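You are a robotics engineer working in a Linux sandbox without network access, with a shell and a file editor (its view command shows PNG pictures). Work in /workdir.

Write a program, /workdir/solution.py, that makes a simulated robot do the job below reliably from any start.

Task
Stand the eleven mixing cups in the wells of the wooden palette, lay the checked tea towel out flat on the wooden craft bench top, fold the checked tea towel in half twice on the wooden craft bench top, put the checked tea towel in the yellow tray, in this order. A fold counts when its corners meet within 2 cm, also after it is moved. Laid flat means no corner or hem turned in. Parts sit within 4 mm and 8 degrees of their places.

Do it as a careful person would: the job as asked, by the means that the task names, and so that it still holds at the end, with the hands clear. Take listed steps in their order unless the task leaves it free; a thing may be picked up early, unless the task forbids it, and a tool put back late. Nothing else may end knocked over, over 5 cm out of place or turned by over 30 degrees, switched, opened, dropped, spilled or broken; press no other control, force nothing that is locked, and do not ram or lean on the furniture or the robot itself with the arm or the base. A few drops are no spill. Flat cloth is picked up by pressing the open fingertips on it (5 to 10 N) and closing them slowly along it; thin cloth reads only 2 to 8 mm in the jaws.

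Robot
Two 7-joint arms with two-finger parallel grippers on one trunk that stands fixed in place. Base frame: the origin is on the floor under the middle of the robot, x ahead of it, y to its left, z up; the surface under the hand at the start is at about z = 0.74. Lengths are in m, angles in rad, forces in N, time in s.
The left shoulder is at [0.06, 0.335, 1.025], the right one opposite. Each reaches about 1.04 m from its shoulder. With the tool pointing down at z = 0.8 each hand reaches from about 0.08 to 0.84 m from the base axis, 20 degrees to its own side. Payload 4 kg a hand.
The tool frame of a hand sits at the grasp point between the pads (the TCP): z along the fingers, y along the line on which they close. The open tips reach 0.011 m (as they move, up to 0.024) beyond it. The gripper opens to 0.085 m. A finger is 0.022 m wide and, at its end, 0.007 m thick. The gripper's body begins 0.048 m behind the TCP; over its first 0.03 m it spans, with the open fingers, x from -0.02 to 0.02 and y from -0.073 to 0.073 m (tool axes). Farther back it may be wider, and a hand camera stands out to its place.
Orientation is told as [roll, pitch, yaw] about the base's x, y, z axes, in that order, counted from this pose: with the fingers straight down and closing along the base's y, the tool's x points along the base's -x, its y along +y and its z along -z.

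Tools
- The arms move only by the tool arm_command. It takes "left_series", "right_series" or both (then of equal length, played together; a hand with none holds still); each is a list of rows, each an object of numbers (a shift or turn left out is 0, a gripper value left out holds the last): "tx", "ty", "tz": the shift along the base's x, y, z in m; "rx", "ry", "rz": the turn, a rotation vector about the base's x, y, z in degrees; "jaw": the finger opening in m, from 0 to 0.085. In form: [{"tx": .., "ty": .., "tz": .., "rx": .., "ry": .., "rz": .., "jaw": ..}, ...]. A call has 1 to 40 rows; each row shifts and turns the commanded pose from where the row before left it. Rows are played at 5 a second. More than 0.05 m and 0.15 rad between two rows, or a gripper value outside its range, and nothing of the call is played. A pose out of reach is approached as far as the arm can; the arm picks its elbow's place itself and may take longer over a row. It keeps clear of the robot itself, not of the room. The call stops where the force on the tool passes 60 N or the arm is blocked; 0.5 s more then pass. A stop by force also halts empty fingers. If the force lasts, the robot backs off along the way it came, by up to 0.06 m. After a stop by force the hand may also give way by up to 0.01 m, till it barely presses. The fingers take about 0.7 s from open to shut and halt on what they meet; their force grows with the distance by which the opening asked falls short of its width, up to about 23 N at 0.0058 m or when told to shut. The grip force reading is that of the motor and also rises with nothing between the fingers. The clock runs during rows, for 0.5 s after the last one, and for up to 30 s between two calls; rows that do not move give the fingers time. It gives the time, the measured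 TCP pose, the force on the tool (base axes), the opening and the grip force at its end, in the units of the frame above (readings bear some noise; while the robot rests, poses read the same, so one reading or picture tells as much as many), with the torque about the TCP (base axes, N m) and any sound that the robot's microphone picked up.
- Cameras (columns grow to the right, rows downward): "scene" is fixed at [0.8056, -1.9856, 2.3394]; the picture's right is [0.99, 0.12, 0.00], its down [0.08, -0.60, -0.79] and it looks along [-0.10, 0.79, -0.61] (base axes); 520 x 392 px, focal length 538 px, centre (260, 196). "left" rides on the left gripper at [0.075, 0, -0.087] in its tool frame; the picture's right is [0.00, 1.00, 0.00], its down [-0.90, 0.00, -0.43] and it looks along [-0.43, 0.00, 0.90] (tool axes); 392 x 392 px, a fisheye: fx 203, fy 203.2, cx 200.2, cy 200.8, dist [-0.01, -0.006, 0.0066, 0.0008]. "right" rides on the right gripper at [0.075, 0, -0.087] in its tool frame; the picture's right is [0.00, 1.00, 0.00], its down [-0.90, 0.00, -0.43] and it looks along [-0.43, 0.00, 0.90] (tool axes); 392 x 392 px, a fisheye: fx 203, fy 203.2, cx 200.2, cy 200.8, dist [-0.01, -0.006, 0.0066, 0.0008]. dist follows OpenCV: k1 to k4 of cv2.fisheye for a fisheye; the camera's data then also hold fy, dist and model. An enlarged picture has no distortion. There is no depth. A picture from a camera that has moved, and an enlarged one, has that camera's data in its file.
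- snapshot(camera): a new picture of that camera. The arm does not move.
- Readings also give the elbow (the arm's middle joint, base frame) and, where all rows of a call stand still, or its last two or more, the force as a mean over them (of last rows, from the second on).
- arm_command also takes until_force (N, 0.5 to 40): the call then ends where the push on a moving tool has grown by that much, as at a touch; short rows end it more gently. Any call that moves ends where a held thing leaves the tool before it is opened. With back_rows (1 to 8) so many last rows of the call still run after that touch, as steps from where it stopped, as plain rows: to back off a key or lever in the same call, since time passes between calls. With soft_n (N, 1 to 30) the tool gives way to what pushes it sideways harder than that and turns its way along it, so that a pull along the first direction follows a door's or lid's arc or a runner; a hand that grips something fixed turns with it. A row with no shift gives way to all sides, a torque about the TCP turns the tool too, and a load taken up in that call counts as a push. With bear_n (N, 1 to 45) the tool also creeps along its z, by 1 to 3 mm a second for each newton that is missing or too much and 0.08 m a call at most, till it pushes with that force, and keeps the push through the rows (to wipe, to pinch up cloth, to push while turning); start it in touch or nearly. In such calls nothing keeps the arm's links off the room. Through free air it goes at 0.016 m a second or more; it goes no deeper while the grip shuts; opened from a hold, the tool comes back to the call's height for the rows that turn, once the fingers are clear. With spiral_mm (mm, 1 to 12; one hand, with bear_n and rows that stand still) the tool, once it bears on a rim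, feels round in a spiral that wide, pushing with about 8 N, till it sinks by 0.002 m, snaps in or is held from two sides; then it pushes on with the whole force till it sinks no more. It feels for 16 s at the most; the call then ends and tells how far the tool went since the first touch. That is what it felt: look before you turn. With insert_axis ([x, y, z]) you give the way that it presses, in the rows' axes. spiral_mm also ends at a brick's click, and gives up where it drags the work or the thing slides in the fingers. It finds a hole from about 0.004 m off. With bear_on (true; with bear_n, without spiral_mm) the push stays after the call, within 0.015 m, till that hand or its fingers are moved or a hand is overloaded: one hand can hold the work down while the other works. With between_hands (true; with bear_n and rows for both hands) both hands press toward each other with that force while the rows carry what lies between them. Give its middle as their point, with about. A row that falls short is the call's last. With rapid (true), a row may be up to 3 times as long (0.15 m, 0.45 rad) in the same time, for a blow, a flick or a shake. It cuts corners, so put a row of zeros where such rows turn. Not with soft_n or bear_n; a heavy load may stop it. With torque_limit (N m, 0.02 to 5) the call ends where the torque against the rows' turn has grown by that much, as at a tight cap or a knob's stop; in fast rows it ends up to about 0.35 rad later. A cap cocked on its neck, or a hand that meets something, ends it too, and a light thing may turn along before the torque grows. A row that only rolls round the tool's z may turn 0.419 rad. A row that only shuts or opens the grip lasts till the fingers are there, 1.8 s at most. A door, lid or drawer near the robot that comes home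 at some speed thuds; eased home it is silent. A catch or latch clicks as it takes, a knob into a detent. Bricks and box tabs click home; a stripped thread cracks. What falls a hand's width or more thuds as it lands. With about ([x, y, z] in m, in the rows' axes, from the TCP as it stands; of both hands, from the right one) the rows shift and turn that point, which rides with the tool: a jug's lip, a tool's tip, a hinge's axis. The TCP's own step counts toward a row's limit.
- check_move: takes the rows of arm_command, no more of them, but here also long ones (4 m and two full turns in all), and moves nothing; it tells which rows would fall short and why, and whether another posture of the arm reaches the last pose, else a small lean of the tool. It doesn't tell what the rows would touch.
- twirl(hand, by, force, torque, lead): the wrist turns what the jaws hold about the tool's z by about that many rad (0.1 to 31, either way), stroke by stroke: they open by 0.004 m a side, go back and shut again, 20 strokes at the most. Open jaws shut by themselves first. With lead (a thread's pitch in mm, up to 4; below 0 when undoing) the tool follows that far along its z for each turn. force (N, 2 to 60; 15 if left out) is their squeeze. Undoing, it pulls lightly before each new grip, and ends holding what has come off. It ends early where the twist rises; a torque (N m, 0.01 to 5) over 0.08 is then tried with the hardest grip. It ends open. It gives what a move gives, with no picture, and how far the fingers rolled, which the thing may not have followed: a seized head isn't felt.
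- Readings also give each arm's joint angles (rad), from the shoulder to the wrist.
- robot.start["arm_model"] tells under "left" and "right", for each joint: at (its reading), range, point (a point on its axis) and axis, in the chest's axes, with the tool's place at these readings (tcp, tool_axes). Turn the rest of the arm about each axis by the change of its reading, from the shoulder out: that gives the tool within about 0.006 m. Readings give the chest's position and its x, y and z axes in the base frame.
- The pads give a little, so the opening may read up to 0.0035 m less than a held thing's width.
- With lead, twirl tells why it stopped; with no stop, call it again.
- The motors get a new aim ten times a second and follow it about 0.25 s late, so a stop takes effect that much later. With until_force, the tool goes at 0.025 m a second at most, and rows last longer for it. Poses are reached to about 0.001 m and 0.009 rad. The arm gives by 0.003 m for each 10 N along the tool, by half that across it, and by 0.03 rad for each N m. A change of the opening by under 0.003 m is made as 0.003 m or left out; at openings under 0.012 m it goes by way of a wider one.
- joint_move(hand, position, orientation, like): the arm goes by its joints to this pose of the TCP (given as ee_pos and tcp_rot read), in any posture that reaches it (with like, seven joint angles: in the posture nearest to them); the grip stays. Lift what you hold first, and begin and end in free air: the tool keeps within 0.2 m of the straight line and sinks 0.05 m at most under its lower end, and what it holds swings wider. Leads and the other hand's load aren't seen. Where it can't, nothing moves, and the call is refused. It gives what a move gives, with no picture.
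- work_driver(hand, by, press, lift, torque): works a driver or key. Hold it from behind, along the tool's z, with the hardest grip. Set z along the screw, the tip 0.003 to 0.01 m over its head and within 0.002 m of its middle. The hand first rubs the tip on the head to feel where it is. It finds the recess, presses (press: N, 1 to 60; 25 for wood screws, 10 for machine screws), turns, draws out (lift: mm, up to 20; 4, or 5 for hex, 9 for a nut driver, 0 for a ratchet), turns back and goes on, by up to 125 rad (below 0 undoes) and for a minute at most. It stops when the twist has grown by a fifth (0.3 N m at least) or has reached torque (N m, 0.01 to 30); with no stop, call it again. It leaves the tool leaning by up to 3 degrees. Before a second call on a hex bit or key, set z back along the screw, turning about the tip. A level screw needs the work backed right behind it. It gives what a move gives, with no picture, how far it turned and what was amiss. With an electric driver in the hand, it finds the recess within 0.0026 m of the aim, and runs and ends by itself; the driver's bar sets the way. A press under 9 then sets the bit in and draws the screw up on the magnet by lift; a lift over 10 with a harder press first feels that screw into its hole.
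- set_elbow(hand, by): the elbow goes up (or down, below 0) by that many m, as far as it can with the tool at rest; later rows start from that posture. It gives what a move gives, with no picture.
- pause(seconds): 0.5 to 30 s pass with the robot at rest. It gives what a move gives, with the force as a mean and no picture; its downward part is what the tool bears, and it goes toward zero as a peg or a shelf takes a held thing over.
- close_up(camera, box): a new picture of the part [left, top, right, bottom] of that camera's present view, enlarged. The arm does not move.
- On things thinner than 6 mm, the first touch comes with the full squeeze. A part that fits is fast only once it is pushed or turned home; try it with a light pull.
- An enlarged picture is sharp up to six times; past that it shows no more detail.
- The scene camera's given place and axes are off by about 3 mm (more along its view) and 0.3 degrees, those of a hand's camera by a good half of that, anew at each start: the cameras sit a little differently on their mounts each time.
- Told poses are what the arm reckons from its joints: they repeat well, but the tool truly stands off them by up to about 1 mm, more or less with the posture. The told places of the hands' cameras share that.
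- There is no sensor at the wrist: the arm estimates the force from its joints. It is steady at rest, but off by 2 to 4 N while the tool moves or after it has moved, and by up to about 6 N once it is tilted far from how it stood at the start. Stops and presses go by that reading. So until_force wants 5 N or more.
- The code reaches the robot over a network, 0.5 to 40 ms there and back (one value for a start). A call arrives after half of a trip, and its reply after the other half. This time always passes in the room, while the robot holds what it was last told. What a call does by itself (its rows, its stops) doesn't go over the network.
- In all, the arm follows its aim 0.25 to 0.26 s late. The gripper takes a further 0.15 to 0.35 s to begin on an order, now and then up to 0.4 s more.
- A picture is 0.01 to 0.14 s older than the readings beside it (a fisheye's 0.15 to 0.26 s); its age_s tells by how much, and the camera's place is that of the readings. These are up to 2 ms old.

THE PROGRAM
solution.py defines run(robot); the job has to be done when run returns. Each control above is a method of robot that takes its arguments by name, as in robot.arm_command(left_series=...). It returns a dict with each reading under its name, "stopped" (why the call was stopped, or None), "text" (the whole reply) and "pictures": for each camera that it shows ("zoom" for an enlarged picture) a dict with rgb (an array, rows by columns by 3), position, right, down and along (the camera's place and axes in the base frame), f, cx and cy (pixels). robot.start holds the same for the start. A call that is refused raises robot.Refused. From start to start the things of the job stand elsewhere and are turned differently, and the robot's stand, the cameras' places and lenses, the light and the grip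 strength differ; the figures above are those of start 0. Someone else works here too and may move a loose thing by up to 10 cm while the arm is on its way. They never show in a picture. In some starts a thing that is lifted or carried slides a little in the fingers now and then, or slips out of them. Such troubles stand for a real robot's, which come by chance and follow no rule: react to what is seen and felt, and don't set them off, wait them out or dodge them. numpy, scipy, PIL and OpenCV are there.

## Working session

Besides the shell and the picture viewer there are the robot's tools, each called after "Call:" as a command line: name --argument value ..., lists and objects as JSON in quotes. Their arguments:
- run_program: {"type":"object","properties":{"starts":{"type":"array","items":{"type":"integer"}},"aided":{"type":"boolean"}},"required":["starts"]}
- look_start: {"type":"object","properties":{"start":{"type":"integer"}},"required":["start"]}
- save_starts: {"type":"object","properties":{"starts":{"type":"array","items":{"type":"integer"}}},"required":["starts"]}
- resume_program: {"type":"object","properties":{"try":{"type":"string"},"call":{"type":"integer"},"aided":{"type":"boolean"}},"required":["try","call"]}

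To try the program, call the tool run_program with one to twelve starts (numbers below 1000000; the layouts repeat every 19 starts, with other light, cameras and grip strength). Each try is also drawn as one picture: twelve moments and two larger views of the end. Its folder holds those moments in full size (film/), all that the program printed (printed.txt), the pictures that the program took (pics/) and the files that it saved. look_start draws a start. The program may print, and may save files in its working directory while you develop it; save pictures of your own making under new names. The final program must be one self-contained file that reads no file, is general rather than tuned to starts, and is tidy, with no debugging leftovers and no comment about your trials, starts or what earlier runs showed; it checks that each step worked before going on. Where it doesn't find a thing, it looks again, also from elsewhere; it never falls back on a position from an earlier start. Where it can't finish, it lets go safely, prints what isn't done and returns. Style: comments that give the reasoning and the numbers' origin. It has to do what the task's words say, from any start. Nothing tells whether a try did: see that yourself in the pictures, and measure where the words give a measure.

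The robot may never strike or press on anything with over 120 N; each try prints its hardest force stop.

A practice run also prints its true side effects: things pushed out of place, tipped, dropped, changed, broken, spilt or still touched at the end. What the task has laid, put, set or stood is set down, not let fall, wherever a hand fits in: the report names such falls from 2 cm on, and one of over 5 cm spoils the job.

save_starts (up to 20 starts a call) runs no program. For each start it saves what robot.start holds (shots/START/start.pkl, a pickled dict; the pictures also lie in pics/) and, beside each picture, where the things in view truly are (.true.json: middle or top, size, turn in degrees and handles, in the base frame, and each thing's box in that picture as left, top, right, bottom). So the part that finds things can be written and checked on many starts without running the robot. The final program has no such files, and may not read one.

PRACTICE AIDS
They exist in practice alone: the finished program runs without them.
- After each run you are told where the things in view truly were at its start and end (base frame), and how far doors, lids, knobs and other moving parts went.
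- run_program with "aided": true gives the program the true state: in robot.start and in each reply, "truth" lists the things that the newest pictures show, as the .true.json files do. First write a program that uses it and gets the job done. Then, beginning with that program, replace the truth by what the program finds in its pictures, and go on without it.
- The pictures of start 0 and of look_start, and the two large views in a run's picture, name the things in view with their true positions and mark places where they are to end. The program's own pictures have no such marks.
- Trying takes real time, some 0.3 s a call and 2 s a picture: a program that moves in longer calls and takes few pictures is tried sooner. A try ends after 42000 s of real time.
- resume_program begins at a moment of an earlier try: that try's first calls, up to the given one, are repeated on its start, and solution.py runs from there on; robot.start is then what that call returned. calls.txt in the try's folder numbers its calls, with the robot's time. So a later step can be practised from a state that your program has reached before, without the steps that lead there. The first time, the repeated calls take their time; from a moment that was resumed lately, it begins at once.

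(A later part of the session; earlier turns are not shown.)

```bash
cd /workdir && cat src/p8*
```

```text
# ----------------------------------------------------------------------------------------
# Spreading and folding
# ----------------------------------------------------------------------------------------

SMOOTHING = 0.07  # rolls out a hem that is tucked under by half of that
FOLD_DRAG = 0.10  # how much further the hands go than the hanging halves are long
PACKET_SIZE = (TOWEL_LENGTH / 2, TOWEL_WIDTH / 2)


def lies_flat(view, misfit):
    """Whether all of the towel shows, each corner has its pattern and each hem its full length."""
    if view.share < 0.97:
        return False
    points = np.array([corner.point for corner in view.outer_corners])
    sides = np.sort(np.linalg.norm(np.roll(points, -1, axis=0) - points, axis=1))
    short = np.max(np.repeat([TOWEL_WIDTH, TOWEL_LENGTH], 2) - sides)
    log('sides', view.share, sides, [round(corner.misfit, 2) for corner in view.outer_corners])  # DEV
    return short < misfit / 20 and max(corner.misfit for corner in view.outer_corners) < misfit


def first_in_reach(hands, options):
    """The first set of grips that the hands can take."""
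    return next(filter(hands.can_pinch, options), None)


def hem_grips(hem):
    """The ways to take a hem's ends with the arms uncrossed. For a hem that runs away from the
    robot, the arm on its side of the lane has the most room at the near end."""
    chord, middle = hem.ends[0].point - hem.ends[1].point, hem.ends[0].point + hem.ends[1].point
    order = 1 if chord[1] - 0.3 * np.sign(middle[1]) * chord[0] > 0 else -1
    # A short stretch ends before the corner, so that its second end needs no inset.
    insets = CORNER_INSET, np.clip(hem.length - CORNER_INSET - LEAST_SPAN, 0, CORNER_INSET)
    for step in (order, -order):
        grips = [Grip.on_corner(*hold) for hold in zip(HANDS, hem.ends[::step], insets[::step])]
        apart = grips[0].point - grips[1].point
        if apart[1] > -0.3 * hem.length and np.linalg.norm(apart) > LEAST_SPAN - 0.005:
            yield grips


def lay_by_hem(hands, hem, grips):
    """Hung by one hem, the towel falls open, and it is then drawn on to the side on which it
    lay. All of it comes to lie flat but for the hem in the hands."""
    left, right = grips
    way = 1 if cross(left.point - right.point, left.inward + right.inward) > 0 else -1
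    span = max(np.linalg.norm(left.point - right.point) - 0.004, LEAST_SPAN)
    # Where the hands hold only a part of the hem, the rest needs room beyond its second end.
    rest_side = np.sign((hem.ends[1].point - hem.ends[0].point) @ (left.point - right.point))
    hands.track = hands.lane.place(TOWEL_WIDTH)[1] - rest_side * hem.flat * (TOWEL_LENGTH - hem.length) / 3
    log('== by hem', round(span,3), way, [(g.opening, g.flap) for g in grips])  # DEV
    hands.pinch(grips)
    if left.flap and right.flap:
        hands.hang(way, span)
    else:  # a crumpled end may hide any length of hem
        span = hands.stretch(way)
    depth = TOWEL_WIDTH if span > TOWEL_WIDTH - 0.02 else TOWEL_LENGTH
    beyond = depth / 2 + SMOOTHING - max(left.flap, right.flap)
    hands.lay(way, span, depth, hands.lane.place(depth)[0] + way * beyond)


def smooth(hands, view, flat):
    """Slide a nearly flat towel by the hem that lies best, so that the opposite one trails and
    rolls out; unlike a pinch, this leaves no crease. Returns whether it could be done."""
    if view.share < 0.62:
        return False
    for hem in view.hems:
        if not hem.flat or abs(hem.ends[0].hems[0][1]) < 0.9:
            continue
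        breadth, depth = (TOWEL_LENGTH, TOWEL_WIDTH)[::1 if hem.length > 6.2 * CHECK else -1]
        along, across = hem.ends[0].hems
        square = np.array([[0, np.sign(along[1])], [np.sign(across[0]), 0]])
        goal = hands.lane.place(depth) - np.array([breadth, depth]) / 2 @ square
        if hem.length < breadth - 0.01:  # it must be laid again, which is easiest where it is
            goal[1] = hem.ends[0].point[1]
        pull = (hem.ends[0].point - goal) @ square[1]
        if flat and pull < 0:
            continue
        if not flat:
            goal -= max(SMOOTHING - 0.01 - pull, 0) * square[1]
        along = unit(hem.ends[1].point - hem.ends[0].point)
        turn = np.transpose([along, unit(across - across @ along * along)]) @ square
        grips = first_in_reach(hands, (
            [replace(grip, travel=goal + (grip.point - hem.ends[0].point) @ turn - grip.point)
             for grip in grips] for grips in hem_grips(hem)))
        if grips and goal[0] > hands.lane.edge_x:
            log('== smooth', round(hem.length/CHECK,1), goal - hem.ends[0].point)  # DEV
            shifts = np.array([grip.travel for grip in grips])
            hands.slide(grips, shifts / 2 - 0.025 * square[0], shifts)
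            return True
    return False


def take_heap(hands, view, misses):
    """By the tip that most likely is a corner, or after a miss by the next best."""
    def merit(tip):
        jut = tip.point - view.centre
        return np.linalg.norm(jut) - 0.15 * tip.misfit - (0 if untouched else jut @ hands.drawn)

    log('== unravel', misses)  # DEV
    # The heap as it was found hides its corners up to 6 cm in from its tips. A narrow pinch
    # takes only the top layer, so that the rest can fall open, but it may miss.
    untouched = hands.drawn is None
    opening = PLEAT_OPENING + 0.015 * (misses % 2)
    if not untouched and not misses: opening = dev_choice('tipw')  # DEV
    options = [[Grip.on_tip(hand, tip, unit(view.centre - tip.point), 0.09 if untouched else 0.05, opening)]
               for tip in sorted(view.corners, key=merit, reverse=True)
               for hand in (HANDS if tip.point[1] > view.centre[1] else HANDS[::-1])]
    grips = first_in_reach(hands, options[misses % 6 // 2 * 2:] + options)
    if not grips:
        raise Trouble("no tip of the towel is within reach")
    hands.rest(OTHER[grips[0].hand])
    hands.pinch(grips)


def unravel(hands):
    """Make the towel in one hand show a hem. Its lowest point is a corner, and stretched
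    between the hand and that corner it drops two more corners, with their hems. If it hangs
    too short for two hands, it is put down, to be taken by that corner next."""
    (first,) = hands.held
    start, end = hands.trail(first)
    try:
        tips = hands.look((start + end) / 2, 0.33).corners
    except OutOfSight:
        tips = []
    tips.sort(key=lambda tip: tip.point @ unit(end - start) - 0.05 * tip.real)
    options = [Grip.on_tip(OTHER[first], tip, tip.inward, 0.055 - 0.01 * tip.real) for tip in tips[:2]]
    grips = first_in_reach(hands, ([grip] for grip in options if np.linalg.norm(
        at_height(grip.point, BENCH_Z) - hands.tip(first)) > LEAST_SPAN))
    if grips:
        hands.pinch(grips)
        hands.track = hands.lane.middle[1]
        hands.lay(1, hands.stretch(1), TOWEL_WIDTH, hands.lane.middle[0] + 0.13)
    else:
        log('== short', len(tips))  # DEV
        hands.rest(OTHER[first])
        hands.put_down(first)


def recover(hands):
    """After a failed step, free the hands. Returns whether the towel had to be put down."""
    for hand in sorted(hands.held, key=hands.arms.opening):
        if hands.arms.opening(hand) < 0.0005 or len(hands.held) == 2 or hands.tip(hand)[2] < BENCH_Z + 0.05:
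            hands.let_go([hand])
    hanging = list(hands.held)
    for hand in hanging:
        hands.rest(OTHER[hand])
        hands.put_down(hand)
    for hand in filter(hands.arms.is_flipped, HANDS):
        log('FLIPPED', hand)  # DEV
        hands.arms.go_home(hand)
    return bool(hanging)


def spread(hands):
    """Get the towel flat and into its place, and return the view of it."""
    misses = slides = 0
    for attempt in range(45):
        try:
            if recover(hands):
                misses = 0
            view = hands.look()
            # The very tip of a corner may keep a crease that no laying takes out.
            flat = lies_flat(view, np.interp(attempt, [8, 16, 30], [0.18, 0.22, 0.35]))
            if flat:
                depth = sum(view.box.size) - view.box.leftward[1]
                if np.linalg.norm(view.centre - hands.lane.place(depth)) < 0.03 or slides > 2:
                    return view
            else: dev_budget()  # DEV
            slides += 1
            if (flat or slides <= 1 + (view.share > 0.97)) and smooth(hands, view, flat):
                continue
            slides = 0
            for hem in view.hems[misses % 3:]:
                grips = first_in_reach(hands, hem_grips(hem))
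                if grips:
                    lay_by_hem(hands, hem, grips)
                    break
            else:
                take_heap(hands, view, misses)
                unravel(hands)
            misses = 0
        except Trouble as trouble:
            report(trouble)
            misses += 1
    raise Trouble("the towel does not lie flat")


def fold(hands, ends, opening, half, end, way, tilt):
    """Lift the towel by its centre line, so that its halves hang against each other, and lay
    them down together, with the hands going along a way to `end`. No hem is touched, and the
    pinched ridge becomes the fold."""
    line, hanging = np.mean(ends, axis=0), half - 0.4 * opening
    start = end - (hanging + FOLD_DRAG) * way
    lifting = [(line + (0.15 + 0.85 * share) * (start - line), hanging + 0.035, share * tilt, share)
               for share in np.linspace(0, 1, 5)]
    # The way sets out shallow, so that the hems are brushed backwards as they touch and do not buckle.
    laying = [(point, height, tilt) for point, height in (
        (start + 0.02 * way, hanging + 0.006), (start + 0.08 * way, hanging - 0.025),
        (end - 0.05 * way, 0.03), (end - 0.03 * way, 0.018), (end, 0.018))]
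    ridge = hands.plan_ridge(ends, opening, way, lifting + laying)
    hands.pinch(ridge.grips)
    for h in HANDS * (half < 0.16): hand_shot(hands.arms, h, 'pleat', (120, 130, 280, 290))  # DEV
    hands.carry(ridge, lifting)
    scene_shot(hands.arms, at_height(start, BENCH_Z + half / 2), 0.18); hand_shot(hands.arms, 'right', 'held', (70, 60, 330, 320))  # DEV
    hands.carry(ridge, laying)
    hand_shot(hands.arms, 'right', 'laid', (70, 60, 330, 320))  # DEV
    hands.leave(ridge)
    return end - (hanging - half / 2) * way


def check_fold(view, size):
    """Folded evenly, the towel fills a rectangle of this size. Layers that miss each other by
    2 cm make it 1 cm larger if they lie in line, and widen the box round it if they lie askew."""
    spread_out = np.sqrt(12 * np.linalg.eigvalsh(np.cov(view.xy[view.cloth].T)))  # a rectangle's sides
    body, box = spread_out - sorted(size), np.sort(view.box.size) - sorted(size)
    dev_gap(view, body, box)  # DEV
    if np.abs(body).max() > 0.009 or box.max() > 0.017:
        raise Trouble("the corners of a fold do not meet")


def centre_line(view, inset):
    """Two points between the middles of the long sides, this far in from each."""
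    corners = view.outer_corners
    first = int(np.linalg.norm(corners[1].point - corners[2].point) > np.mean(view.box.size))
    ends = np.array([view.hem_middle(corners[i], corners[(i + 1) % 4]) for i in (first, first + 2)])
    return ends + inset * np.outer([1, -1], unit(ends[1] - ends[0]))


def fold_once(hands, view):
    """Across its length, so that the strip is wide enough for two hands again. It comes to lie
    from left to right, close before the robot, where both arms reach all of it."""
    lane = hands.lane
    end = np.array([max(lane.edge_x + 0.02, 0.35) + TOWEL_LENGTH / 2 - 0.012,
                    max(lane.right_y + 0.035 + TOWEL_WIDTH / 2, -0.04)])
    log('== fold 1', view.box.angle)  # DEV
    middle = fold(hands, centre_line(view, 0.04), PLEAT_OPENING, TOWEL_LENGTH / 2, end, direction(0), dev_choice('tilt1'))
    view = hands.look(middle, 0.35, CLOTH_Z + LAYER)
    check_fold(view, (TOWEL_WIDTH, TOWEL_LENGTH / 2))
    return view


def fold_again(hands, view):
    """Towards the tray. It takes a wide pinch to get hold of the lower layer too."""
    near_right, _, _, near_left = view.outer_corners
    across = direction(bearing(view.box.leftward[0]) - 90)
    ends = view.hem_middle(near_right, near_left) + np.outer([0.03, TOWEL_LENGTH / 2 - 0.035], across)
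    end = np.array([ends[:, 0].mean(), max(hands.lane.right_y + 0.21, -0.08)])
    log('== fold 2', ends.mean(axis=0) - view.box.centre)  # DEV
    middle = fold(hands, ends, dev_choice('w2'), TOWEL_WIDTH / 2, end, direction(90), dev_choice('tilt2'))
    view = hands.look(middle, 0.3, CLOTH_Z + 3 * LAYER)
    check_fold(view, PACKET_SIZE)
    return view


def put_in_tray(hands, view):
    """Take the folded towel by its last fold and draw it low over the rim of the tray, which
    stands next to it: if it hung, its inner layers could slide out. That fold is a loop 2 cm
    high, and tilted fingers get under it and over it, where a pinch would shift the layers."""
    way, extent = view.box.leftward
    edge, tilt, opening = view.box.centre + extent / 2 * way, dev_choice('tilt3'), 0.03
    log('== carry')  # DEV
    cosine, sine = direction(tilt)

    def wedge(depth, width, height=0.0):
        """The station with the upper fingertips this far in from the edge, the lower ones on the bench."""
        return edge - (depth - width / 2 * cosine) * way, height + (FINGER_THICKNESS + width / 2) * sine, tilt

    depth = dev_choice('depth3')
    taking = [wedge(0.012, opening, 0.06), wedge(0.012, opening),
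              *(wedge(depth, share * opening) for share in (1.0, 0.65, 0.3))]
    end = hands.lane.tray.centre + (PACKET_SIZE[1] / 2 - 0.02) * way
    # Upright hands slacken the upper layers, which then ride on the lowest one.
    drawing = [(taking[-1][0], 0.016, 0), (edge, 0.05, 0), (end - 0.08 * way, 0.05, -5),
               (end - 0.02 * way, 0.03, -15), (end, 0.019, -15)]
    ends = edge + (PACKET_SIZE[0] / 2 - 0.033) * np.outer([1, -1], direction(bearing(way) - 90))
    ridge = hands.plan_ridge(ends, opening, way, taking + drawing)
    hands.clamp(ridge, taking)
    hands.carry(ridge, drawing[:3]); hand_shot(hands.arms, 'left', 'over', (70, 100, 330, 360)); drawing = drawing[3:]  # DEV
    hands.carry(ridge, drawing)
    hands.leave(ridge)


def check_in_tray(hands):
    tray = hands.lane.tray
    view = hands.look(tray.centre, 0.3, TRAY_FLOOR_Z + 4 * LAYER)
    log('in tray by', tray.outside(view.edge).max())  # DEV
    check_fold(view, PACKET_SIZE)
    if tray.outside(view.edge).max() > 0:
        raise Trouble("the towel hangs out of the tray")
```

```bash
cd /workdir && cat src/p0* src/p1* src/p9*
```

```text
"""Stand eleven mixing cups in a palette, then spread, fold and put away a tea towel.

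Everything is found with the two hand cameras: the scene camera stands somewhere else at
each start and may see next to nothing. Their pictures are projected onto level planes of
known height, which gives metric top views without any depth.

Lengths are in m, forces in N and angles in degrees, unless a comment says otherwise.
"""
import itertools
from dataclasses import dataclass, replace
from functools import cached_property

import cv2
import numpy as np
from scipy import ndimage
from scipy.optimize import least_squares, minimize
from scipy.spatial.transform import Rotation

HANDS = ("left", "right")
SIDE = {"left": 1, "right": -1}
OTHER = {"left": "right", "right": "left"}
UP = np.array([0.0, 0.0, 1.0])
BENCH_Z = 0.74  # from the robot's data sheet


class Trouble(Exception):
    """A step did not go as planned; the caller may look again and retry."""


class Slipped(Trouble):
    """What a hand held has left its fingers."""


class OutOfSight(Trouble):
    """A picture does not show what it was taken for."""


def report(trouble):
    print(f"Trying again, because {trouble}.")
    log('TROUBLE', trouble)  # DEV


def unit(vector):
    vector = np.asarray(vector, float)
    return vector / max(np.linalg.norm(vector), 1e-12)


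def direction(angle):
    """The level unit vector at this angle from the base's x."""
    return np.array([np.cos(np.radians(angle)), np.sin(np.radians(angle))])


def bearing(vector):
    return float(np.degrees(np.arctan2(vector[1], vector[0])))


def wrap(angle, about=0.0, period=360.0):
    """The equivalent of an angle that lies nearest to `about`."""
    return about + (angle - about + period / 2) % period - period / 2


def cross(a, b):
    return a[0] * b[1] - a[1] * b[0]


def at_height(xy, z):
    xy = np.asarray(xy, float)[..., :2]
    return np.concatenate([xy, np.full(xy.shape[:-1] + (1,), z)], axis=-1)


def climb(score, start, steps):
    """The parameters near `start` at which a score is highest; `steps` are the first strides."""
    simplex = np.vstack([np.zeros(len(steps)), np.eye(len(steps))])
    best = minimize(lambda x: -score(start + x * steps), simplex[0], method="Nelder-Mead",
                    options={"initial_simplex": simplex, "xatol": 0.03, "fatol": 1.0})
    return start + best.x * steps
# ----------------------------------------------------------------------------------------
# Arms
#
# A pose is [x, y, z, heading, lean about x, lean about y] of the TCP. With no lean the
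# fingers point down, the camera sits towards the heading and the jaws close across it.
# The heading is never wrapped, so a path cannot wind the wrist the wrong way round.
# ----------------------------------------------------------------------------------------

SHOULDER = {hand: np.array([0.06, 0.335 * SIDE[hand], 1.025]) for hand in HANDS}
UPPER_ARM, FOREARM, WRIST_TO_TCP = 0.421, 0.314, 0.310  # between the arm model's joints
WRIST_SPANS = 0.265, 0.722  # shoulder to wrist; the elbow's range allows 0.244 to 0.735
FINGER_WIDTH, FINGER_THICKNESS, JAW_MAX = 0.022, 0.007, 0.085
CAMERA_IN_TOOL = np.array([0.075, 0.0, -0.087])
ROW_KEYS = ("tx", "ty", "tz", "rx", "ry", "rz")
ROW_SHIFT, ROW_TURN, CALL_ROWS = 0.04, 8.3, 40  # inside arm_command's limits


def tip_length(opening):
    """How far the fingertips reach beyond the TCP: they swing on an arc, fitted to the
    data sheet's 0.024 m when shut and 0.011 m when open."""
    return 0.024 - 0.055 + np.sqrt(0.055 ** 2 - (opening / 2 - 0.007) ** 2)


SHUT_TIP = (0.0, 0.0, tip_length(0.0))


def tool_axes(pose):
    lean = Rotation.from_rotvec([pose[4], pose[5], 0.0], degrees=True)
    turn = Rotation.from_euler("z", pose[3], degrees=True)
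    return (lean * turn).as_matrix() @ np.diag([1.0, -1.0, -1.0])


def tool_pose(point, heading, lean=0.0, towards=None, offset=(0.0, 0.0, 0.0)):
    """The pose that puts `offset` (tool frame) at `point`, with the fingers swung by `lean`
    from straight down towards a bearing (by default the heading)."""
    x, y = lean * direction(heading if towards is None else towards)
    pose = np.array([0.0, 0.0, 0.0, heading, y, -x])
    pose[:3] = np.asarray(point, float) - tool_axes(pose) @ np.asarray(offset, float)
    return pose


def pose_of(position, axes, near_heading):
    """The pose that has these tool axes."""
    up = -axes[:, 2]
    lean = unit([-up[1], up[0], 0.0]) * np.arccos(np.clip(up[2], -1.0, 1.0))
    heading = bearing(Rotation.from_rotvec(-lean).apply(axes[:, 0]))
    return np.array([*position, wrap(heading, near_heading), *np.degrees(lean[:2])])


def shifted(pose, x=0.0, y=0.0, z=0.0):
    return pose + np.array([x, y, z, 0.0, 0.0, 0.0])


def azimuth(hand, point):
    """The heading at which the last joint is in the middle of its range."""
    return bearing(np.asarray(point)[:2] - SHOULDER[hand][:2])


def wrist_offset(hand, pose):
    return pose[:3] - WRIST_TO_TCP * tool_axes(pose)[:, 2] - SHOULDER[hand]


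def elbow_offset(wrist):
    """Where the elbow is when it points upward; both as seen from the shoulder."""
    span, along = np.linalg.norm(wrist), unit(wrist)
    cosine = min((UPPER_ARM ** 2 + span ** 2 - FOREARM ** 2) / (2 * UPPER_ARM * span), 1.0)
    return UPPER_ARM * (cosine * along + np.sqrt(1 - cosine ** 2) * unit(UP - along[2] * along))


def wrist_angles(hand, pose):
    """With the elbow up: how far the wrist is bent, and how far its last joint is turned."""
    wrist = wrist_offset(hand, pose)
    x, y, z = unit(wrist - elbow_offset(wrist)) @ tool_axes(pose)
    return bearing((z, np.hypot(x, y))), wrap(bearing((x, y)), pose[3] - azimuth(hand, pose))


def in_reach(hand, pose):
    """Whether elbow and wrist stay short of their ends; the wrist's is at 117 degrees."""
    span = np.linalg.norm(wrist_offset(hand, pose))
    return WRIST_SPANS[0] < span < WRIST_SPANS[1] and wrist_angles(hand, pose)[0] < 109


def clearance(poses):
    """The gap between the two arms, whose own guard lets the cameras touch. Each arm is a
    chain of balls of 0.045 m radius; the one for the camera reaches 0.095 m from the axis."""
    balls = []
    for hand, pose in poses.items():
        wrist = wrist_offset(hand, pose)
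        palm, camera = pose[:3] + [[0.0, 0.0, -0.05], [0.05, 0.0, -0.1]] @ tool_axes(pose).T
        joints = [palm, SHOULDER[hand] + wrist, SHOULDER[hand] + elbow_offset(wrist), SHOULDER[hand]]
        balls.append(np.vstack([camera, *(np.linspace(a, b, 12) for a, b in zip(joints, joints[1:]))]))
    return np.linalg.norm(balls[0][:, None] - balls[1], axis=-1).min() - 2 * 0.045


def drawn_in(hand, pose):
    """The nearest pose that the elbow's range allows: the straight way between two poses in
    reach may leave it."""
    wrist = wrist_offset(hand, pose)
    return shifted(pose, *(unit(wrist) * np.clip(np.linalg.norm(wrist), *WRIST_SPANS) - wrist))


def reaching_pose(hand, point, heading, offset):
    """A pose in free air, leaning away from the shoulder no more than the reach demands."""
    for lean in sorted(range(-40, 65, 5), key=abs):
        pose = tool_pose(point, heading, lean, azimuth(hand, point), offset)
        if in_reach(hand, pose):
            return pose
    raise Trouble(f"the {hand} hand cannot reach {np.round(point, 2)}")


class Arms:
    """Absolute moves on top of arm_command's relative rows."""

    def __init__(self, robot):
        self.robot = robot
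        self.readings = robot.start
        self.aim = {}      # the commanded pose, which the robot does not tell
        self.samples = {}  # how many readings that estimate rests on
        self.still = True
        if "t" not in self.readings: self.readings = robot.pause(seconds=0.5)  # DEV
        for hand in HANDS:
            self.resync(hand, 0.0)

    def call(self, control, **arguments):
        try:
            reply = getattr(self.robot, control)(**arguments)
        except self.robot.Refused as refusal:
            raise Trouble(f"{control} was refused: {refusal}") from refusal
        if "t" in reply:
            self.readings, self.still = reply, control == "pause"
        dev_call(control, arguments, reply)  # DEV
        return reply

    def opening(self, hand):
        return self.readings[f"{hand}_gripper_width"]

    def force(self, hand):
        return np.array(self.readings[f"{hand}_wrist_force"])

    def pose(self, hand, near_heading=None):
        """The measured pose."""
        told = Rotation.from_euler("xyz", self.readings[f"{hand}_tcp_rot"]).as_matrix()
        return pose_of(self.readings[f"{hand}_ee_pos"], told @ np.diag([-1.0, 1.0, -1.0]),
                       self.aim[hand][3] if near_heading is None else near_heading)

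    def resync(self, hand, near_heading=None):
        self.aim[hand] = self.pose(hand, near_heading)
        self.samples[hand] = 0

    def rows(self, paths, shift, turn):
        """Rows through the hands' waypoints, in step, and the pose that each row aims at."""
        aims = {hand: [self.aim[hand]] for hand in paths}
        for waypoints in zip(*(np.atleast_2d(path) for path in paths.values())):
            legs = [goal - aims[hand][-1] for hand, goal in zip(paths, waypoints)]
            need = max(max(np.linalg.norm(leg[:3]) / shift,
                           (abs(leg[3]) + np.linalg.norm(leg[4:])) / turn) for leg in legs)
            for hand, goal in zip(paths, waypoints):
                poses = np.linspace(aims[hand][-1], goal, int(need) + 2)[1:]
                aims[hand].extend(drawn_in(hand, pose) for pose in poses)
        rows = {hand: [] for hand in paths}
        for hand, poses in aims.items():
            for a, b in zip(poses, poses[1:]):
                swing = Rotation.from_matrix(tool_axes(b) @ tool_axes(a).T)
                values = [*(b - a)[:3], *swing.as_rotvec(degrees=True)]
                rows[hand].append(dict(zip(ROW_KEYS, map(float, values))))
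        return rows, aims

    def can_move(self, paths):
        rows, _ = self.rows(paths, 0.3, 45.0)
        reply = self.call("check_move", **{f"{hand}_series": rows[hand] for hand in paths})
        return not any("would fall short" in key for key in reply)

    def move(self, paths, jaw=None, step=ROW_SHIFT, rapid=False, **options):
        """Take each hand through its waypoints. Returns False if until_force ended the
        move, and raises Trouble if anything else kept a hand from arriving."""
        # Rapid rows turn no faster than others, since that would swing the elbow out.
        rows, aims = self.rows(paths, 2.5 * step if rapid else step, ROW_TURN)
        if rapid:
            options["rapid"] = True
            for hand in paths:
                self.raise_elbow(hand)
        for hand in paths:
            width = jaw.get(hand) if isinstance(jaw, dict) else jaw
            if width is not None:
                rows[hand][0]["jaw"] = float(width)
        for first in range(0, len(next(iter(rows.values()))), CALL_ROWS):
            part = {f"{hand}_series": rows[hand][first:first + CALL_ROWS] for hand in paths}
            reply = self.call("arm_command", **part, **options)
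            why = reply["stopped"] or next((f"{key}: {reply[key]}" for key in reply
                                            if "out of reach" in key), None)
            if why:
                for hand in paths:
                    passed = np.array(aims[hand][first:first + CALL_ROWS + 1])[:, 3]
                    self.resync(hand, (passed.min() + passed.max()) / 2)
                if "as much as was asked" in why:
                    return False
                raise (Slipped if "left the tool" in why else Trouble)(why)
        for hand in paths:
            if "bear_n" in options:  # the tool has crept off the path
                self.samples[hand] = 0
            # Readings scatter by 1 mm about the commanded pose, so they are averaged.
            goal = aims[hand][-1]
            self.samples[hand] = min(self.samples[hand] + 1, 6)
            self.aim[hand] = goal + (self.pose(hand, goal[3]) - goal) / self.samples[hand]
        return True

    def raise_elbow(self, hand):
        """The elbow drifts as the arm picks its own posture, and a wall may stand 0.2 m beside it."""
        upright = SHOULDER[hand] + elbow_offset(wrist_offset(hand, self.pose(hand)))
        if np.linalg.norm(self.readings[f"{hand}_elbow"] - upright) > 0.08:
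            log('  elbow', hand, self.readings[f"{hand}_elbow"] - upright)  # DEV
            self.call("set_elbow", hand=hand, by=0.1)

    def shift(self, hands, x=0.0, y=0.0, z=0.0, **options):
        return self.move({hand: shifted(self.aim[hand], x, y, z) for hand in hands}, **options)

    def set_jaws(self, hands, *widths, **options):
        """One standing row for each of the widths."""
        rows = [{"jaw": float(width)} for width in widths]
        reply = self.call("arm_command", **{f"{hand}_series": rows for hand in hands}, **options)
        if options or reply["stopped"]:
            for hand in hands:
                self.resync(hand)

    def settle(self):
        """Pictures are 0.25 s old, and that long before a move ends the hand is still under way."""
        if not self.still:
            self.call("pause", seconds=0.7)

    def is_flipped(self, hand):
        """Whether the wrist has bent through straight, which turns its range round."""
        return np.cos(self.readings[f"{hand}_joint angles"][4]) < -0.5

    def go_home(self, hand):
        """Into a known posture, elbow up and every rolling joint near the middle of its
        range: the arms may start with the wrist wound almost to either of its ends."""
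        self.call("joint_move", hand=hand, position=[0.42, 0.335 * SIDE[hand], 1.08],
                  orientation=[0.0, 0.0, np.pi], like=[0.0, 0.2, 0.0, 1.6, 0.0, 1.3, 0.0])
        self.resync(hand, 0.0)
# ----------------------------------------------------------------------------------------
# The job
# ----------------------------------------------------------------------------------------

LANE_WIDTH = TOWEL_LENGTH + 0.12  # at first there may be as little as 0.26 m


class TowelJob:
    """The tray is slid aside to make room for the flat towel, and put back afterwards."""

    def __init__(self, eyes, board, edge_x):
        self.eyes = eyes
        eyes.arms.move({"right": resting_pose("right", 90)}, rapid=True)
        tray, _ = find_tray(eyes)
        self.lane = Lane(edge_x, board.corners[:, 1].max(), tray)
        self.hands = ClothHands(eyes, self.lane)
        self.tray_home = tray
        spare = max(self.lane.right_y + LANE_WIDTH + TRAY_SIZE[1] / 2 - tray.centre[1], 0)
        self.tray_aside = Rectangle(tray.centre + [0, spare], 0.0, TRAY_SIZE)

    def move_tray(self, goal):
        recover(self.hands)
        self.hands.rest("right")
        tray, _ = find_tray(self.eyes, self.lane.tray.centre)
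        self.lane.tray = slide_tray(self.eyes, tray, goal)

    def put_away(self, view):
        beside = [view.box.centre[0], view.edge[:, 1].max() + 0.09 + TRAY_SIZE[1] / 2]
        self.move_tray(Rectangle(np.array(beside), 0.0, TRAY_SIZE))
        for _ in range(3):
            view = self.hands.look(view.centre, 0.3, CLOTH_Z + 3 * LAYER)
            check_fold(view, PACKET_SIZE)
            try:
                put_in_tray(self.hands, view)
                break
            except Slipped as trouble:
                report(trouble)
                recover(self.hands)
        check_in_tray(self.hands)
        self.move_tray(self.tray_home)
        check_in_tray(self.hands)

    def do(self, done):
        """A fold that is amiss cannot be mended: the towel is then spread afresh."""
        hands = self.hands
        for _ in range(6):
            try:
                done.difference_update(STEPS[1:])
                self.move_tray(self.tray_aside)
                view = spread(hands)
                log('FLAT')  # DEV
                done.add(STEPS[1])
                view = fold_again(hands, fold_once(hands, view))
                done.add(STEPS[2])
                self.put_away(view)
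                done.add(STEPS[3])
                return
            except Trouble as trouble:
                report(trouble)
        done.discard(STEPS[2])
        self.move_tray(self.tray_home)


STEPS = ("stand the cups in the wells", "lay the towel out flat", "fold the towel twice",
         "put the towel in the tray")


def run(robot):
    eyes = Eyes(Arms(robot))
    done = set()
    try:
        for hand in reversed(HANDS):
            eyes.arms.go_home(hand)
            eyes.balance(hand)
        eyes.arms.move({"left": resting_pose("left")}, rapid=True)
        cups = CupJob(eyes)
        cups.do()
        dev_cups_result(eyes, cups)  # DEV
        done.add(STEPS[0])
        towel = TowelJob(eyes, cups.board, cups.edge_x)
        DEV['towel'] = towel  # DEV
        towel.do(done)
        towel.hands.rest("left")
        done.discard(STEPS[0])
        cups.do()  # the swinging towel may have brushed one
        dev_cups_result(eyes, cups)  # DEV
        done.add(STEPS[0])
    except Trouble as trouble:
        print(f"Stopping, because {trouble}.")
        log('STOP', trouble)  # DEV
    for step in STEPS:
        print(f"{'Done' if step in done else 'NOT done'}: {step}.")
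```

```bash
cd /workdir && cat src/p6* dev/hooks.py dev/y7.py dev/pick.sh dev/gaps.py
```

```text
# ----------------------------------------------------------------------------------------
# Seeing the towel
#
# It measures 8 x 6 checks. A pink stripe runs along two sides of every check, and stripes
# are red where they cross. So one corner has a stripe along both its hems, the opposite
# one along neither, and the other two along one hem each.
# ----------------------------------------------------------------------------------------

CHECK, STRIPE = 0.0488, 0.0145
TOWEL_LENGTH, TOWEL_WIDTH = 8 * CHECK, 6 * CHECK
TOWEL_DIAGONAL = np.hypot(TOWEL_LENGTH, TOWEL_WIDTH)
LAYER = 0.002
CLOTH_Z = BENCH_Z + LAYER
# The pattern's misfit is 0.06 to 0.13 at a flat corner and up to 0.2 at a wavy one. Where a
# fold only looks like a corner, it is 0.22 or more.
REAL_MISFIT = 0.21


def stripe_at(distance):
    """1 on a stripe and 0 off it, at this distance from a striped hem; blurred like a picture."""
    off_middle = np.abs(wrap(distance - STRIPE / 2, period=CHECK))
    return np.clip(0.5 + (STRIPE / 2 - off_middle) / 0.004, 0.0, 1.0)


@dataclass
class Corner:
    """A point that juts out of the towel's outline."""
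    point: np.ndarray
    hems: np.ndarray  # unit vectors along its two sides
    stripes: tuple    # for each, 1 if it sets out across a stripe, and -1 if across white
    misfit: float     # how unlike a real, flat corner it looks

    @property
    def real(self):
        return self.misfit < REAL_MISFIT

    @property
    def inward(self):
        return unit(self.hems.sum(axis=0))

    def facing(self, point):
        """The same corner, with that hem first which leads towards a point."""
        order = 1 if (self.hems[0] - self.hems[1]) @ (point - self.point) > 0 else -1
        return Corner(self.point, self.hems[::order], self.stripes[::order], self.misfit)


@dataclass
class Hem:
    """A stretch of hem by which the towel can be lifted."""
    ends: tuple  # as corners that face each other; the first one is real
    length: float

    @property
    def flat(self):
        return self.ends[1].real


class TowelView(TopView):
    """A top view with the towel picked out."""

    def __init__(self, pictures, low, high, edge_x, z=CLOTH_Z):
        super().__init__(pictures, low, high, z, 0.001)
        usable = self.seen & (self.xy[..., 0] > edge_x)
        usable &= self.brightness > np.median(self.brightness[usable]) - 0.95  # no grippers
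        # Wood is no more red than yellow; the squares are by 0.8, or by 0.5 when blurred.
        squares = opened(usable & (self.redness - self.yellowness > 0.35), 2)
        if self.area(squares) < STRIPE ** 2:
            raise OutOfSight("the towel is not in sight")
        # The cloth next to the red squares shows what its colours are in this light.
        beside = usable & (cv2.dilate(squares.astype(np.uint8), disc(12)) > 0)
        beside &= ~squares
        cloth_level = np.percentile(self.yellowness[beside], 35)
        paleness = np.clip((cloth_level + 0.16 - self.yellowness) / 0.12, 0.0, 1.0)
        pale = usable & (paleness > 0.5)
        pale &= self.redness > np.percentile(self.redness[beside & pale], 15) - 0.17  # not green
        pale = opened(pale | squares, 2)
        self.cloth = ndimage.binary_fill_holes(largest_part(closed(pale, 2), squares))
        self.bare = usable & (paleness < 0.5)
        self.cover = cv2.GaussianBlur(np.float32(~self.bare | self.cloth), (0, 0), 1.5)
        # 0 for white, 1 for pink and 2 for red: the number of stripes at each place.
        white = np.percentile(self.redness[self.cloth], 25)
        self.stripes = np.interp(self.redness - white, [0.0, 0.165, 0.8], [0, 1, 2])
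        self.edge = self.outline(self.cloth)
        self.centre = self.xy[self.cloth].mean(axis=0)
        self.cut_off = self.sample(ndimage.distance_transform_edt(self.seen), self.edge) < 6

    @cached_property
    def corners(self):
        """The sharp points of the outline, those most like a real corner first."""
        edge = ndimage.gaussian_filter1d(self.edge, 2.0, axis=0, mode="wrap")
        ahead, behind = np.roll(edge, -18, axis=0) - edge, np.roll(edge, 18, axis=0) - edge
        angles = np.degrees(np.arctan2(cross(ahead.T, behind.T), (ahead * behind).sum(axis=1)))
        angles %= 360
        sharpest = angles == ndimage.minimum_filter1d(angles, 25, mode="wrap")
        sharpest &= ~self.cut_off
        found = [self.match_corner(edge[i], bearing(ahead[i]), bearing(ahead[i]) + angles[i])
                 for i in np.flatnonzero(sharpest & (angles < max(135, angles.min() + 15)))]
        if not found:
            raise OutOfSight("no tip of the towel shows")
        return sorted(found, key=lambda corner: corner.misfit)

    def match_pattern(self, guess, u, v, depth, phase=0.0):
        """Fit a patch of the pattern, and any bare bench beside it, near a guess. Its points
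        lie u and v along the guess's hems, and `depth` inside the cloth's edge."""
        on_cloth, by_hem = depth > 0.002, (depth < 0.01) & (u + v < 0.045) & (depth.min() < 0)
        cover = np.clip(0.5 + depth[by_hem] / 0.004, 0.0, 1.0)
        pattern = stripe_at(guess.stripes[0] * (u + phase)) + stripe_at(guess.stripes[1] * v)

        def placed(fit):
            hems = direction([bearing(hem) for hem in guess.hems] + fit[2:4]).T
            return guess.point + fit[:2], hems

        def misfits(fit):
            point, hems = placed(fit)
            xy = point + (np.stack([u, v], axis=1) * (1 + fit[4:])) @ hems
            return np.concatenate([
                (self.sample(self.stripes, xy) - pattern)[on_cloth] / np.sqrt(on_cloth.sum()),
                (self.sample(self.cover, xy[by_hem]) - cover) / np.sqrt(2 * by_hem.sum() + 1),
                # Cloth shears and wrinkles a little, but hardly stretches.
                [0.4 * hems[0] @ hems[1], *fit[4:]]])

        best = least_squares(misfits, np.zeros(6), x_scale=[0.002, 0.002, 4, 4, 0.05, 0.05],
                             max_nfev=20, ftol=1e-3)
        return Corner(*placed(best.x), guess.stripes, float(np.linalg.norm(best.fun)))

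    def match_corner(self, point, first, second):
        """The kind of corner that best fits a point of the outline whose sides run at these
        bearings."""
        u, v = np.mgrid[-0.009:0.075:0.003, -0.009:0.075:0.003]
        u, v = u[u + v < 0.105], v[u + v < 0.105]
        square = direction((first + second) / 2 + np.array([-45, 45])).T
        corner = min((self.match_pattern(Corner(point, square, stripes, 0), u, v, np.minimum(u, v))
                      for stripes in itertools.product((1, -1), repeat=2)),
                     key=lambda match: match.misfit)
        # The pattern fits a corner whose very tip is turned in, but the outline stops short.
        corner.misfit += 15 * max(np.linalg.norm(self.edge - corner.point, axis=1).min() - 0.005, 0)
        if not corner.real:
            corner.point, corner.hems = point, direction([first, second]).T
        return corner

    def follow_hem(self, corner):
        """Follow a real corner's first hem, half a check at a time, as far as the pattern fits,
        and yield the stretches that end beside the bare bench. If nothing lies across the hem,
        the one to the crumpled tip at its other end comes last."""
        u, v = (grid.ravel() for grid in np.mgrid[-0.058:-0.003:0.003, 0.003:0.058:0.003])
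        length, stride = 1.5 * CHECK, CHECK / 2
        end = replace(corner, point=corner.point + length * corner.hems[0])
        while length < TOWEL_LENGTH - stride / 2:
            guess = replace(end, point=end.point + stride * end.hems[0])
            match = self.match_pattern(guess, u, v, v, length + stride)
            if match.misfit > 0.3 or np.linalg.norm(match.point - guess.point) > 0.008:
                break
            end, length = match, length + stride
            beside, within = [[-0.005, -0.01], [-0.03, -0.01]], [[-0.006, 0.006]]
            if end.real and self.is_bare(end.point + beside @ end.hems) \
                    and not self.is_bare(end.point + within @ end.hems):
                yield Hem((corner, replace(end, hems=end.hems * [[-1], [1]])), length)
        for tip in self.corners:
            chord = tip.point - corner.point
            distance = np.linalg.norm(chord)
            if not tip.real and length < distance < TOWEL_LENGTH + 0.02 \
                    and chord @ corner.hems[0] > distance * np.cos(np.radians(14)):
                beside = np.linspace(corner.point, tip.point, 10) - 0.02 * corner.hems[1]
                if length > 0.6 * distance or self.is_bare(beside):
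                    yield Hem((corner, tip), distance)

    def hem_middle(self, first, second):
        """The middle of the hem between two corners, by the pattern: a wrinkle displaces it."""
        better, other = sorted((first, second), key=lambda corner: corner.misfit)
        guess = replace(better.facing(other.point), point=(first.point + second.point) / 2)
        u, v = (grid.ravel() for grid in np.mgrid[-0.04:0.04:0.003, 0.004:0.07:0.003])
        match = self.match_pattern(guess, u, v, v)  # half a hem is a whole number of checks
        log('  middle', match.point - guess.point, match.misfit)  # DEV
        return match.point if match.real else guess.point

    @cached_property
    def box(self):
        return Rectangle.around(self.edge)

    @cached_property
    def outer_corners(self):
        """The corners nearest to those of the box: near right, far right, far left, near left."""
        points = sorted(self.box.corners, key=lambda point: bearing(point - self.box.centre))
        return [min(self.corners, key=lambda corner, point=point: np.linalg.norm(corner.point - point))
                for point in points]

    @property
    def share(self):
        """How much of the towel's area it covers."""
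        return self.area(self.cloth) / (TOWEL_LENGTH * TOWEL_WIDTH)

    def is_bare(self, points):
        return self.sample(self.cover, points).mean() < 0.25

    @cached_property
    def hems(self):
        """The best first: a whole hem, else the longest; a crumpled end counts against it."""
        def merit(hem):
            end = hem.ends[1]
            whole = hem.flat and self.is_bare(end.point + [[-0.01, 0.01], [-0.01, 0.03]] @ end.hems)
            return hem.length + CHECK * (hem.flat + 2 * whole - hem.flat * (hem.ends[0].misfit + end.misfit))

        found = [hem for corner in self.corners if corner.real for along in corner.hems
                 for hem in self.follow_hem(corner.facing(corner.point + along))]
        return sorted(found, key=merit, reverse=True)
# ---- dev hooks ----
import time as _time, pickle as _pickle
_T0=_time.time(); _LOG=open('log.txt','a',buffering=1); DEV=dict(t=0,calls=0,truth=[],n=0)
np.set_printoptions(precision=4,suppress=True,linewidth=200,legacy='1.25')
def log(*a):
    print(f"[{DEV['calls']} {DEV['t']:.0f}s {_time.time()-_T0:.0f}r]",*[round(x,4) if isinstance(x,float) else x for x in a],file=_LOG)
def dev_call(c,args,r):
    DEV['calls']+=1; DEV['t']=r.get('t',DEV['t'])
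    if r.get('truth'): DEV['truth']=r['truth']
    x=[f'{k}: {v}' for k,v in r.items() if 'out of reach' in k or 'fall short' in k or 'sound' in k or 'hear' in k]
    if r.get('left_elbow',[0,0])[1]>max(DEV.get('el',0)+0.02,0.40): DEV['el']=r['left_elbow'][1]; log('  ELBOW y',DEV['el'])
    if r['stopped'] or x and c!='set_elbow': log('  !!',c,(r['stopped'] or '')[:110],*[s[:200] for s in x])
def true_thing(name):
    return next((t for t in DEV['truth'] if name in t['name']),None)
def log_towel(tag=''):
    t=true_thing('tea towel')
    if t: log('  TRUE',tag,t['own_corners'],t['lies_open'],t['top_z'])
def dump(tag,**data):
    DEV['n']+=1; _pickle.dump(dict(data,truth=DEV['truth']),open(f"d{DEV['n']:03d}_{tag}.pkl",'wb'))
def show(tag,view,lines=(),texts=()):
    DEV['n']+=1; im=view.rgb[...,::-1].copy()
    px=lambda p: np.round((np.asarray(p)[...,:2]-view.low)[...,::-1]/view.cell).astype(np.int32)
    for pts,col in lines: cv2.polylines(im,[px(pts)],False,col,1,cv2.LINE_AA)
    for p,s in texts:
        for col,th in(((0,0,0),3),((255,255,255),1)): cv2.putText(im,s,tuple(int(v) for v in np.minimum(px(p)+4,[im.shape[1]-8*len(s),im.shape[0]-3])),0,0.45,col,th)
    cv2.imwrite(f"v{DEV['n']:03d}_{tag}_{DEV['calls']}.jpg",im)
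def scene_shot(arms,p,r=0.3):
    if 'sc' not in DEV: DEV['sc']=arms.robot.start['pictures'].get('scene') or arms.call('snapshot',camera='scene')['pictures']['scene']
    c=DEV['sc']; u,v=project(c,p); w=c['f']*r/camera_coordinates(c,p)[2]
    rep=arms.call('close_up',camera='scene',box=[float(x) for x in(max(0,u-w*1.3),max(0,v-w),min(520,u+w*1.3),min(392,v+w))])
    DEV['n']+=1; cv2.imwrite(f"v{DEV['n']:03d}_scene_{DEV['calls']}.jpg",rep['pictures']['zoom']['rgb'][...,::-1])
def hand_shot(arms,h,tag,box=(110,130,290,310)):
    rep=arms.call('close_up',camera=h,box=list(box))
    DEV['n']+=1; cv2.imwrite(f"v{DEV['n']:03d}_{tag}_{DEV['calls']}.jpg",rep['pictures']['zoom']['rgb'][...,::-1])
def dev_towel(view,pictures,lane,tag='towel'):
    dump(tag,pictures=pictures,low=view.low,high=view.xy[-1,-1],edge_x=lane.edge_x); DEV['n']-=1
    C=view.corners; t=true_thing('tea towel')
    L=[([k.point+0.02*k.hems[0],k.point,k.point+0.02*k.hems[1]],(0,160,0) if k.real else (0,255,255)) for k in C]
    L+=[([e.point+0.006*e.hems[1] for e in h.ends],(255,128,0)) for h in view.hems]
    if t: L+=[([np.array(q[:2])+0.004*direction(a) for a in range(0,361,45)],(255,0,0)) for q in t['own_corners']]
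    show(tag,view,L,[(k.point,f'{k.stripes.count(1)}:{k.misfit:.2f}') for k in C if k.misfit<0.45])
    log('look',[(k.point.round(3).tolist(),k.stripes.count(1),round(k.misfit,2)) for k in C if k.misfit<0.45],'hems',list({(id(h.ends[0])):round(h.length/CHECK,1) for h in view.hems[::-1]}.values())); log_towel()
import os as _os
START=int(__import__('re').findall(r'start(\d+)',_os.getcwd())[0]) if 'start' in _os.getcwd() else -1
RNG=np.random.default_rng(abs(START))
class OutOfTime(Exception): pass
def dev_budget():
    if _time.time()-_T0>DEV.get('budget',1e9): raise OutOfTime()
def true_cups(): return [t for t in DEV['truth'] if 'mixing' in t['name']]
def dev_true_cup(cup):
    T=sorted(true_cups(),key=lambda t:np.linalg.norm(t['centre']-cup.centre))
    if T: log('  ERR',((cup.centre-T[0]['centre'])*1000).round(1),round(cup.tilt),T[0]['tilt'])
def dev_gap(view,body,box):
    t=true_thing('tea towel'); g=None
    if t:
        C=np.array(t['own_corners']); D=np.linalg.norm(C[:,None]-C,axis=-1)*1000; g=np.sort(D[np.triu_indices(4,1)]).round()[[0,1] if view.share>0.4 else [0,2,5]]
    log('RESULT',g,'share',round(view.share,3),'body',(body*1000).round(),'box',(box*1000).round())
def dev_cups_result(eyes,cups):
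    if not DEV['truth']: return log('CUPS done')
    eyes.snapshot('right'); tp=true_thing('palette')
    W=well_centres(Rectangle(np.array(tp['centre'][:2]),tp['yaw'],PALETTE_SIZE) if tp else cups.palette); T=true_cups()
    log('CUPS',len(T),bool(tp),max(np.linalg.norm(t['centre'][:2]-W,axis=1).min() for t in T),sorted({t['centre'][2] for t in T}),max(t['tilt'] for t in T))
OPT=dict(w2=[0.064,0.07],tilt3=[35],depth3=[0.03,0.04],lay=[0,2],tipw=[0.04,0.055],tilt1=[20],tilt2=[25])
def dev_choice(k):
    o=OPT[k]; v=o[RNG.integers(len(o))]
    if len(o)>1: log('  VARIANT',k,v)
    return v

# towel only on the layouts with no cup in the lane (starts >= 600), else the whole job
_run=run
def run(robot):
    import traceback
    DEV['budget']=BUDGET
    try:
        if START>=600 and START%19 in (1,2,4,5,6,8,9,11,16,18):
            eyes=Eyes(Arms(robot))
            for h in HANDS[::-1]: eyes.arms.go_home(h); eyes.balance(h)
            eyes.arms.move({"left": resting_pose("left")}, rapid=True)
            board,view=find_board(eyes)
            DEV['towel']=TowelJob(eyes,board,near_edge(view)); DEV['towel'].do(set())
        else: _run(robot)
        log('DONE')
        while _time.time()-_T0<BUDGET-1000: DEV['towel'].do(set())
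    except OutOfTime: log('END budget')
    except Exception: log('CRASH',traceback.format_exc()); raise
BUDGET=4200
# sh dev/pick.sh RUN START FROM TO [pattern]
ls /workdir/runs/$1_start$2/v*${5}*.jpg | awk -F_ -v a=$3 -v b=$4 '{n=$NF+0; if(n>=a&&n<=b)print}'
# corner offsets (mm) from their mean at each RESULT, with z
import sys,glob,numpy as np
np.set_printoptions(linewidth=200,suppress=True,legacy='1.25')
for d in sorted(sum((glob.glob(f'/workdir/runs/{r}_start*') for r in sys.argv[1:]),[])):
    mode=''
    for l in open(d+'/log.txt'):
        b=l.split('] ',1)[-1].strip()
        if b.startswith('== '): mode=b[3:9]
        if b.startswith('TRUE'): C=np.array(eval(b[b.index('[['):b.index(']]')+2]))
        if b.startswith('RESULT'):
            if mode=='fold 1':
                P=[(0,3),(1,2)] if np.linalg.norm(C[0]-C[3])<np.linalg.norm(C[0]-C[1]) else [(0,1),(3,2)]
                P=sorted([sorted(p,key=lambda k:C[k,2]) for p in P],key=lambda p:C[p[0],1])
                print(d[-12:],mode,*[(((C[b_]-C[a])*1000).round().astype(int).tolist(),round((C[a,2]-.741)*1000)) for a,b_ in P])
            else:
                S=C[np.argsort(C[:,2])]; print(d[-12:],mode,((S-[*S[0,:2],.741])*1000).round().astype(int).tolist(),b[7:22])
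```

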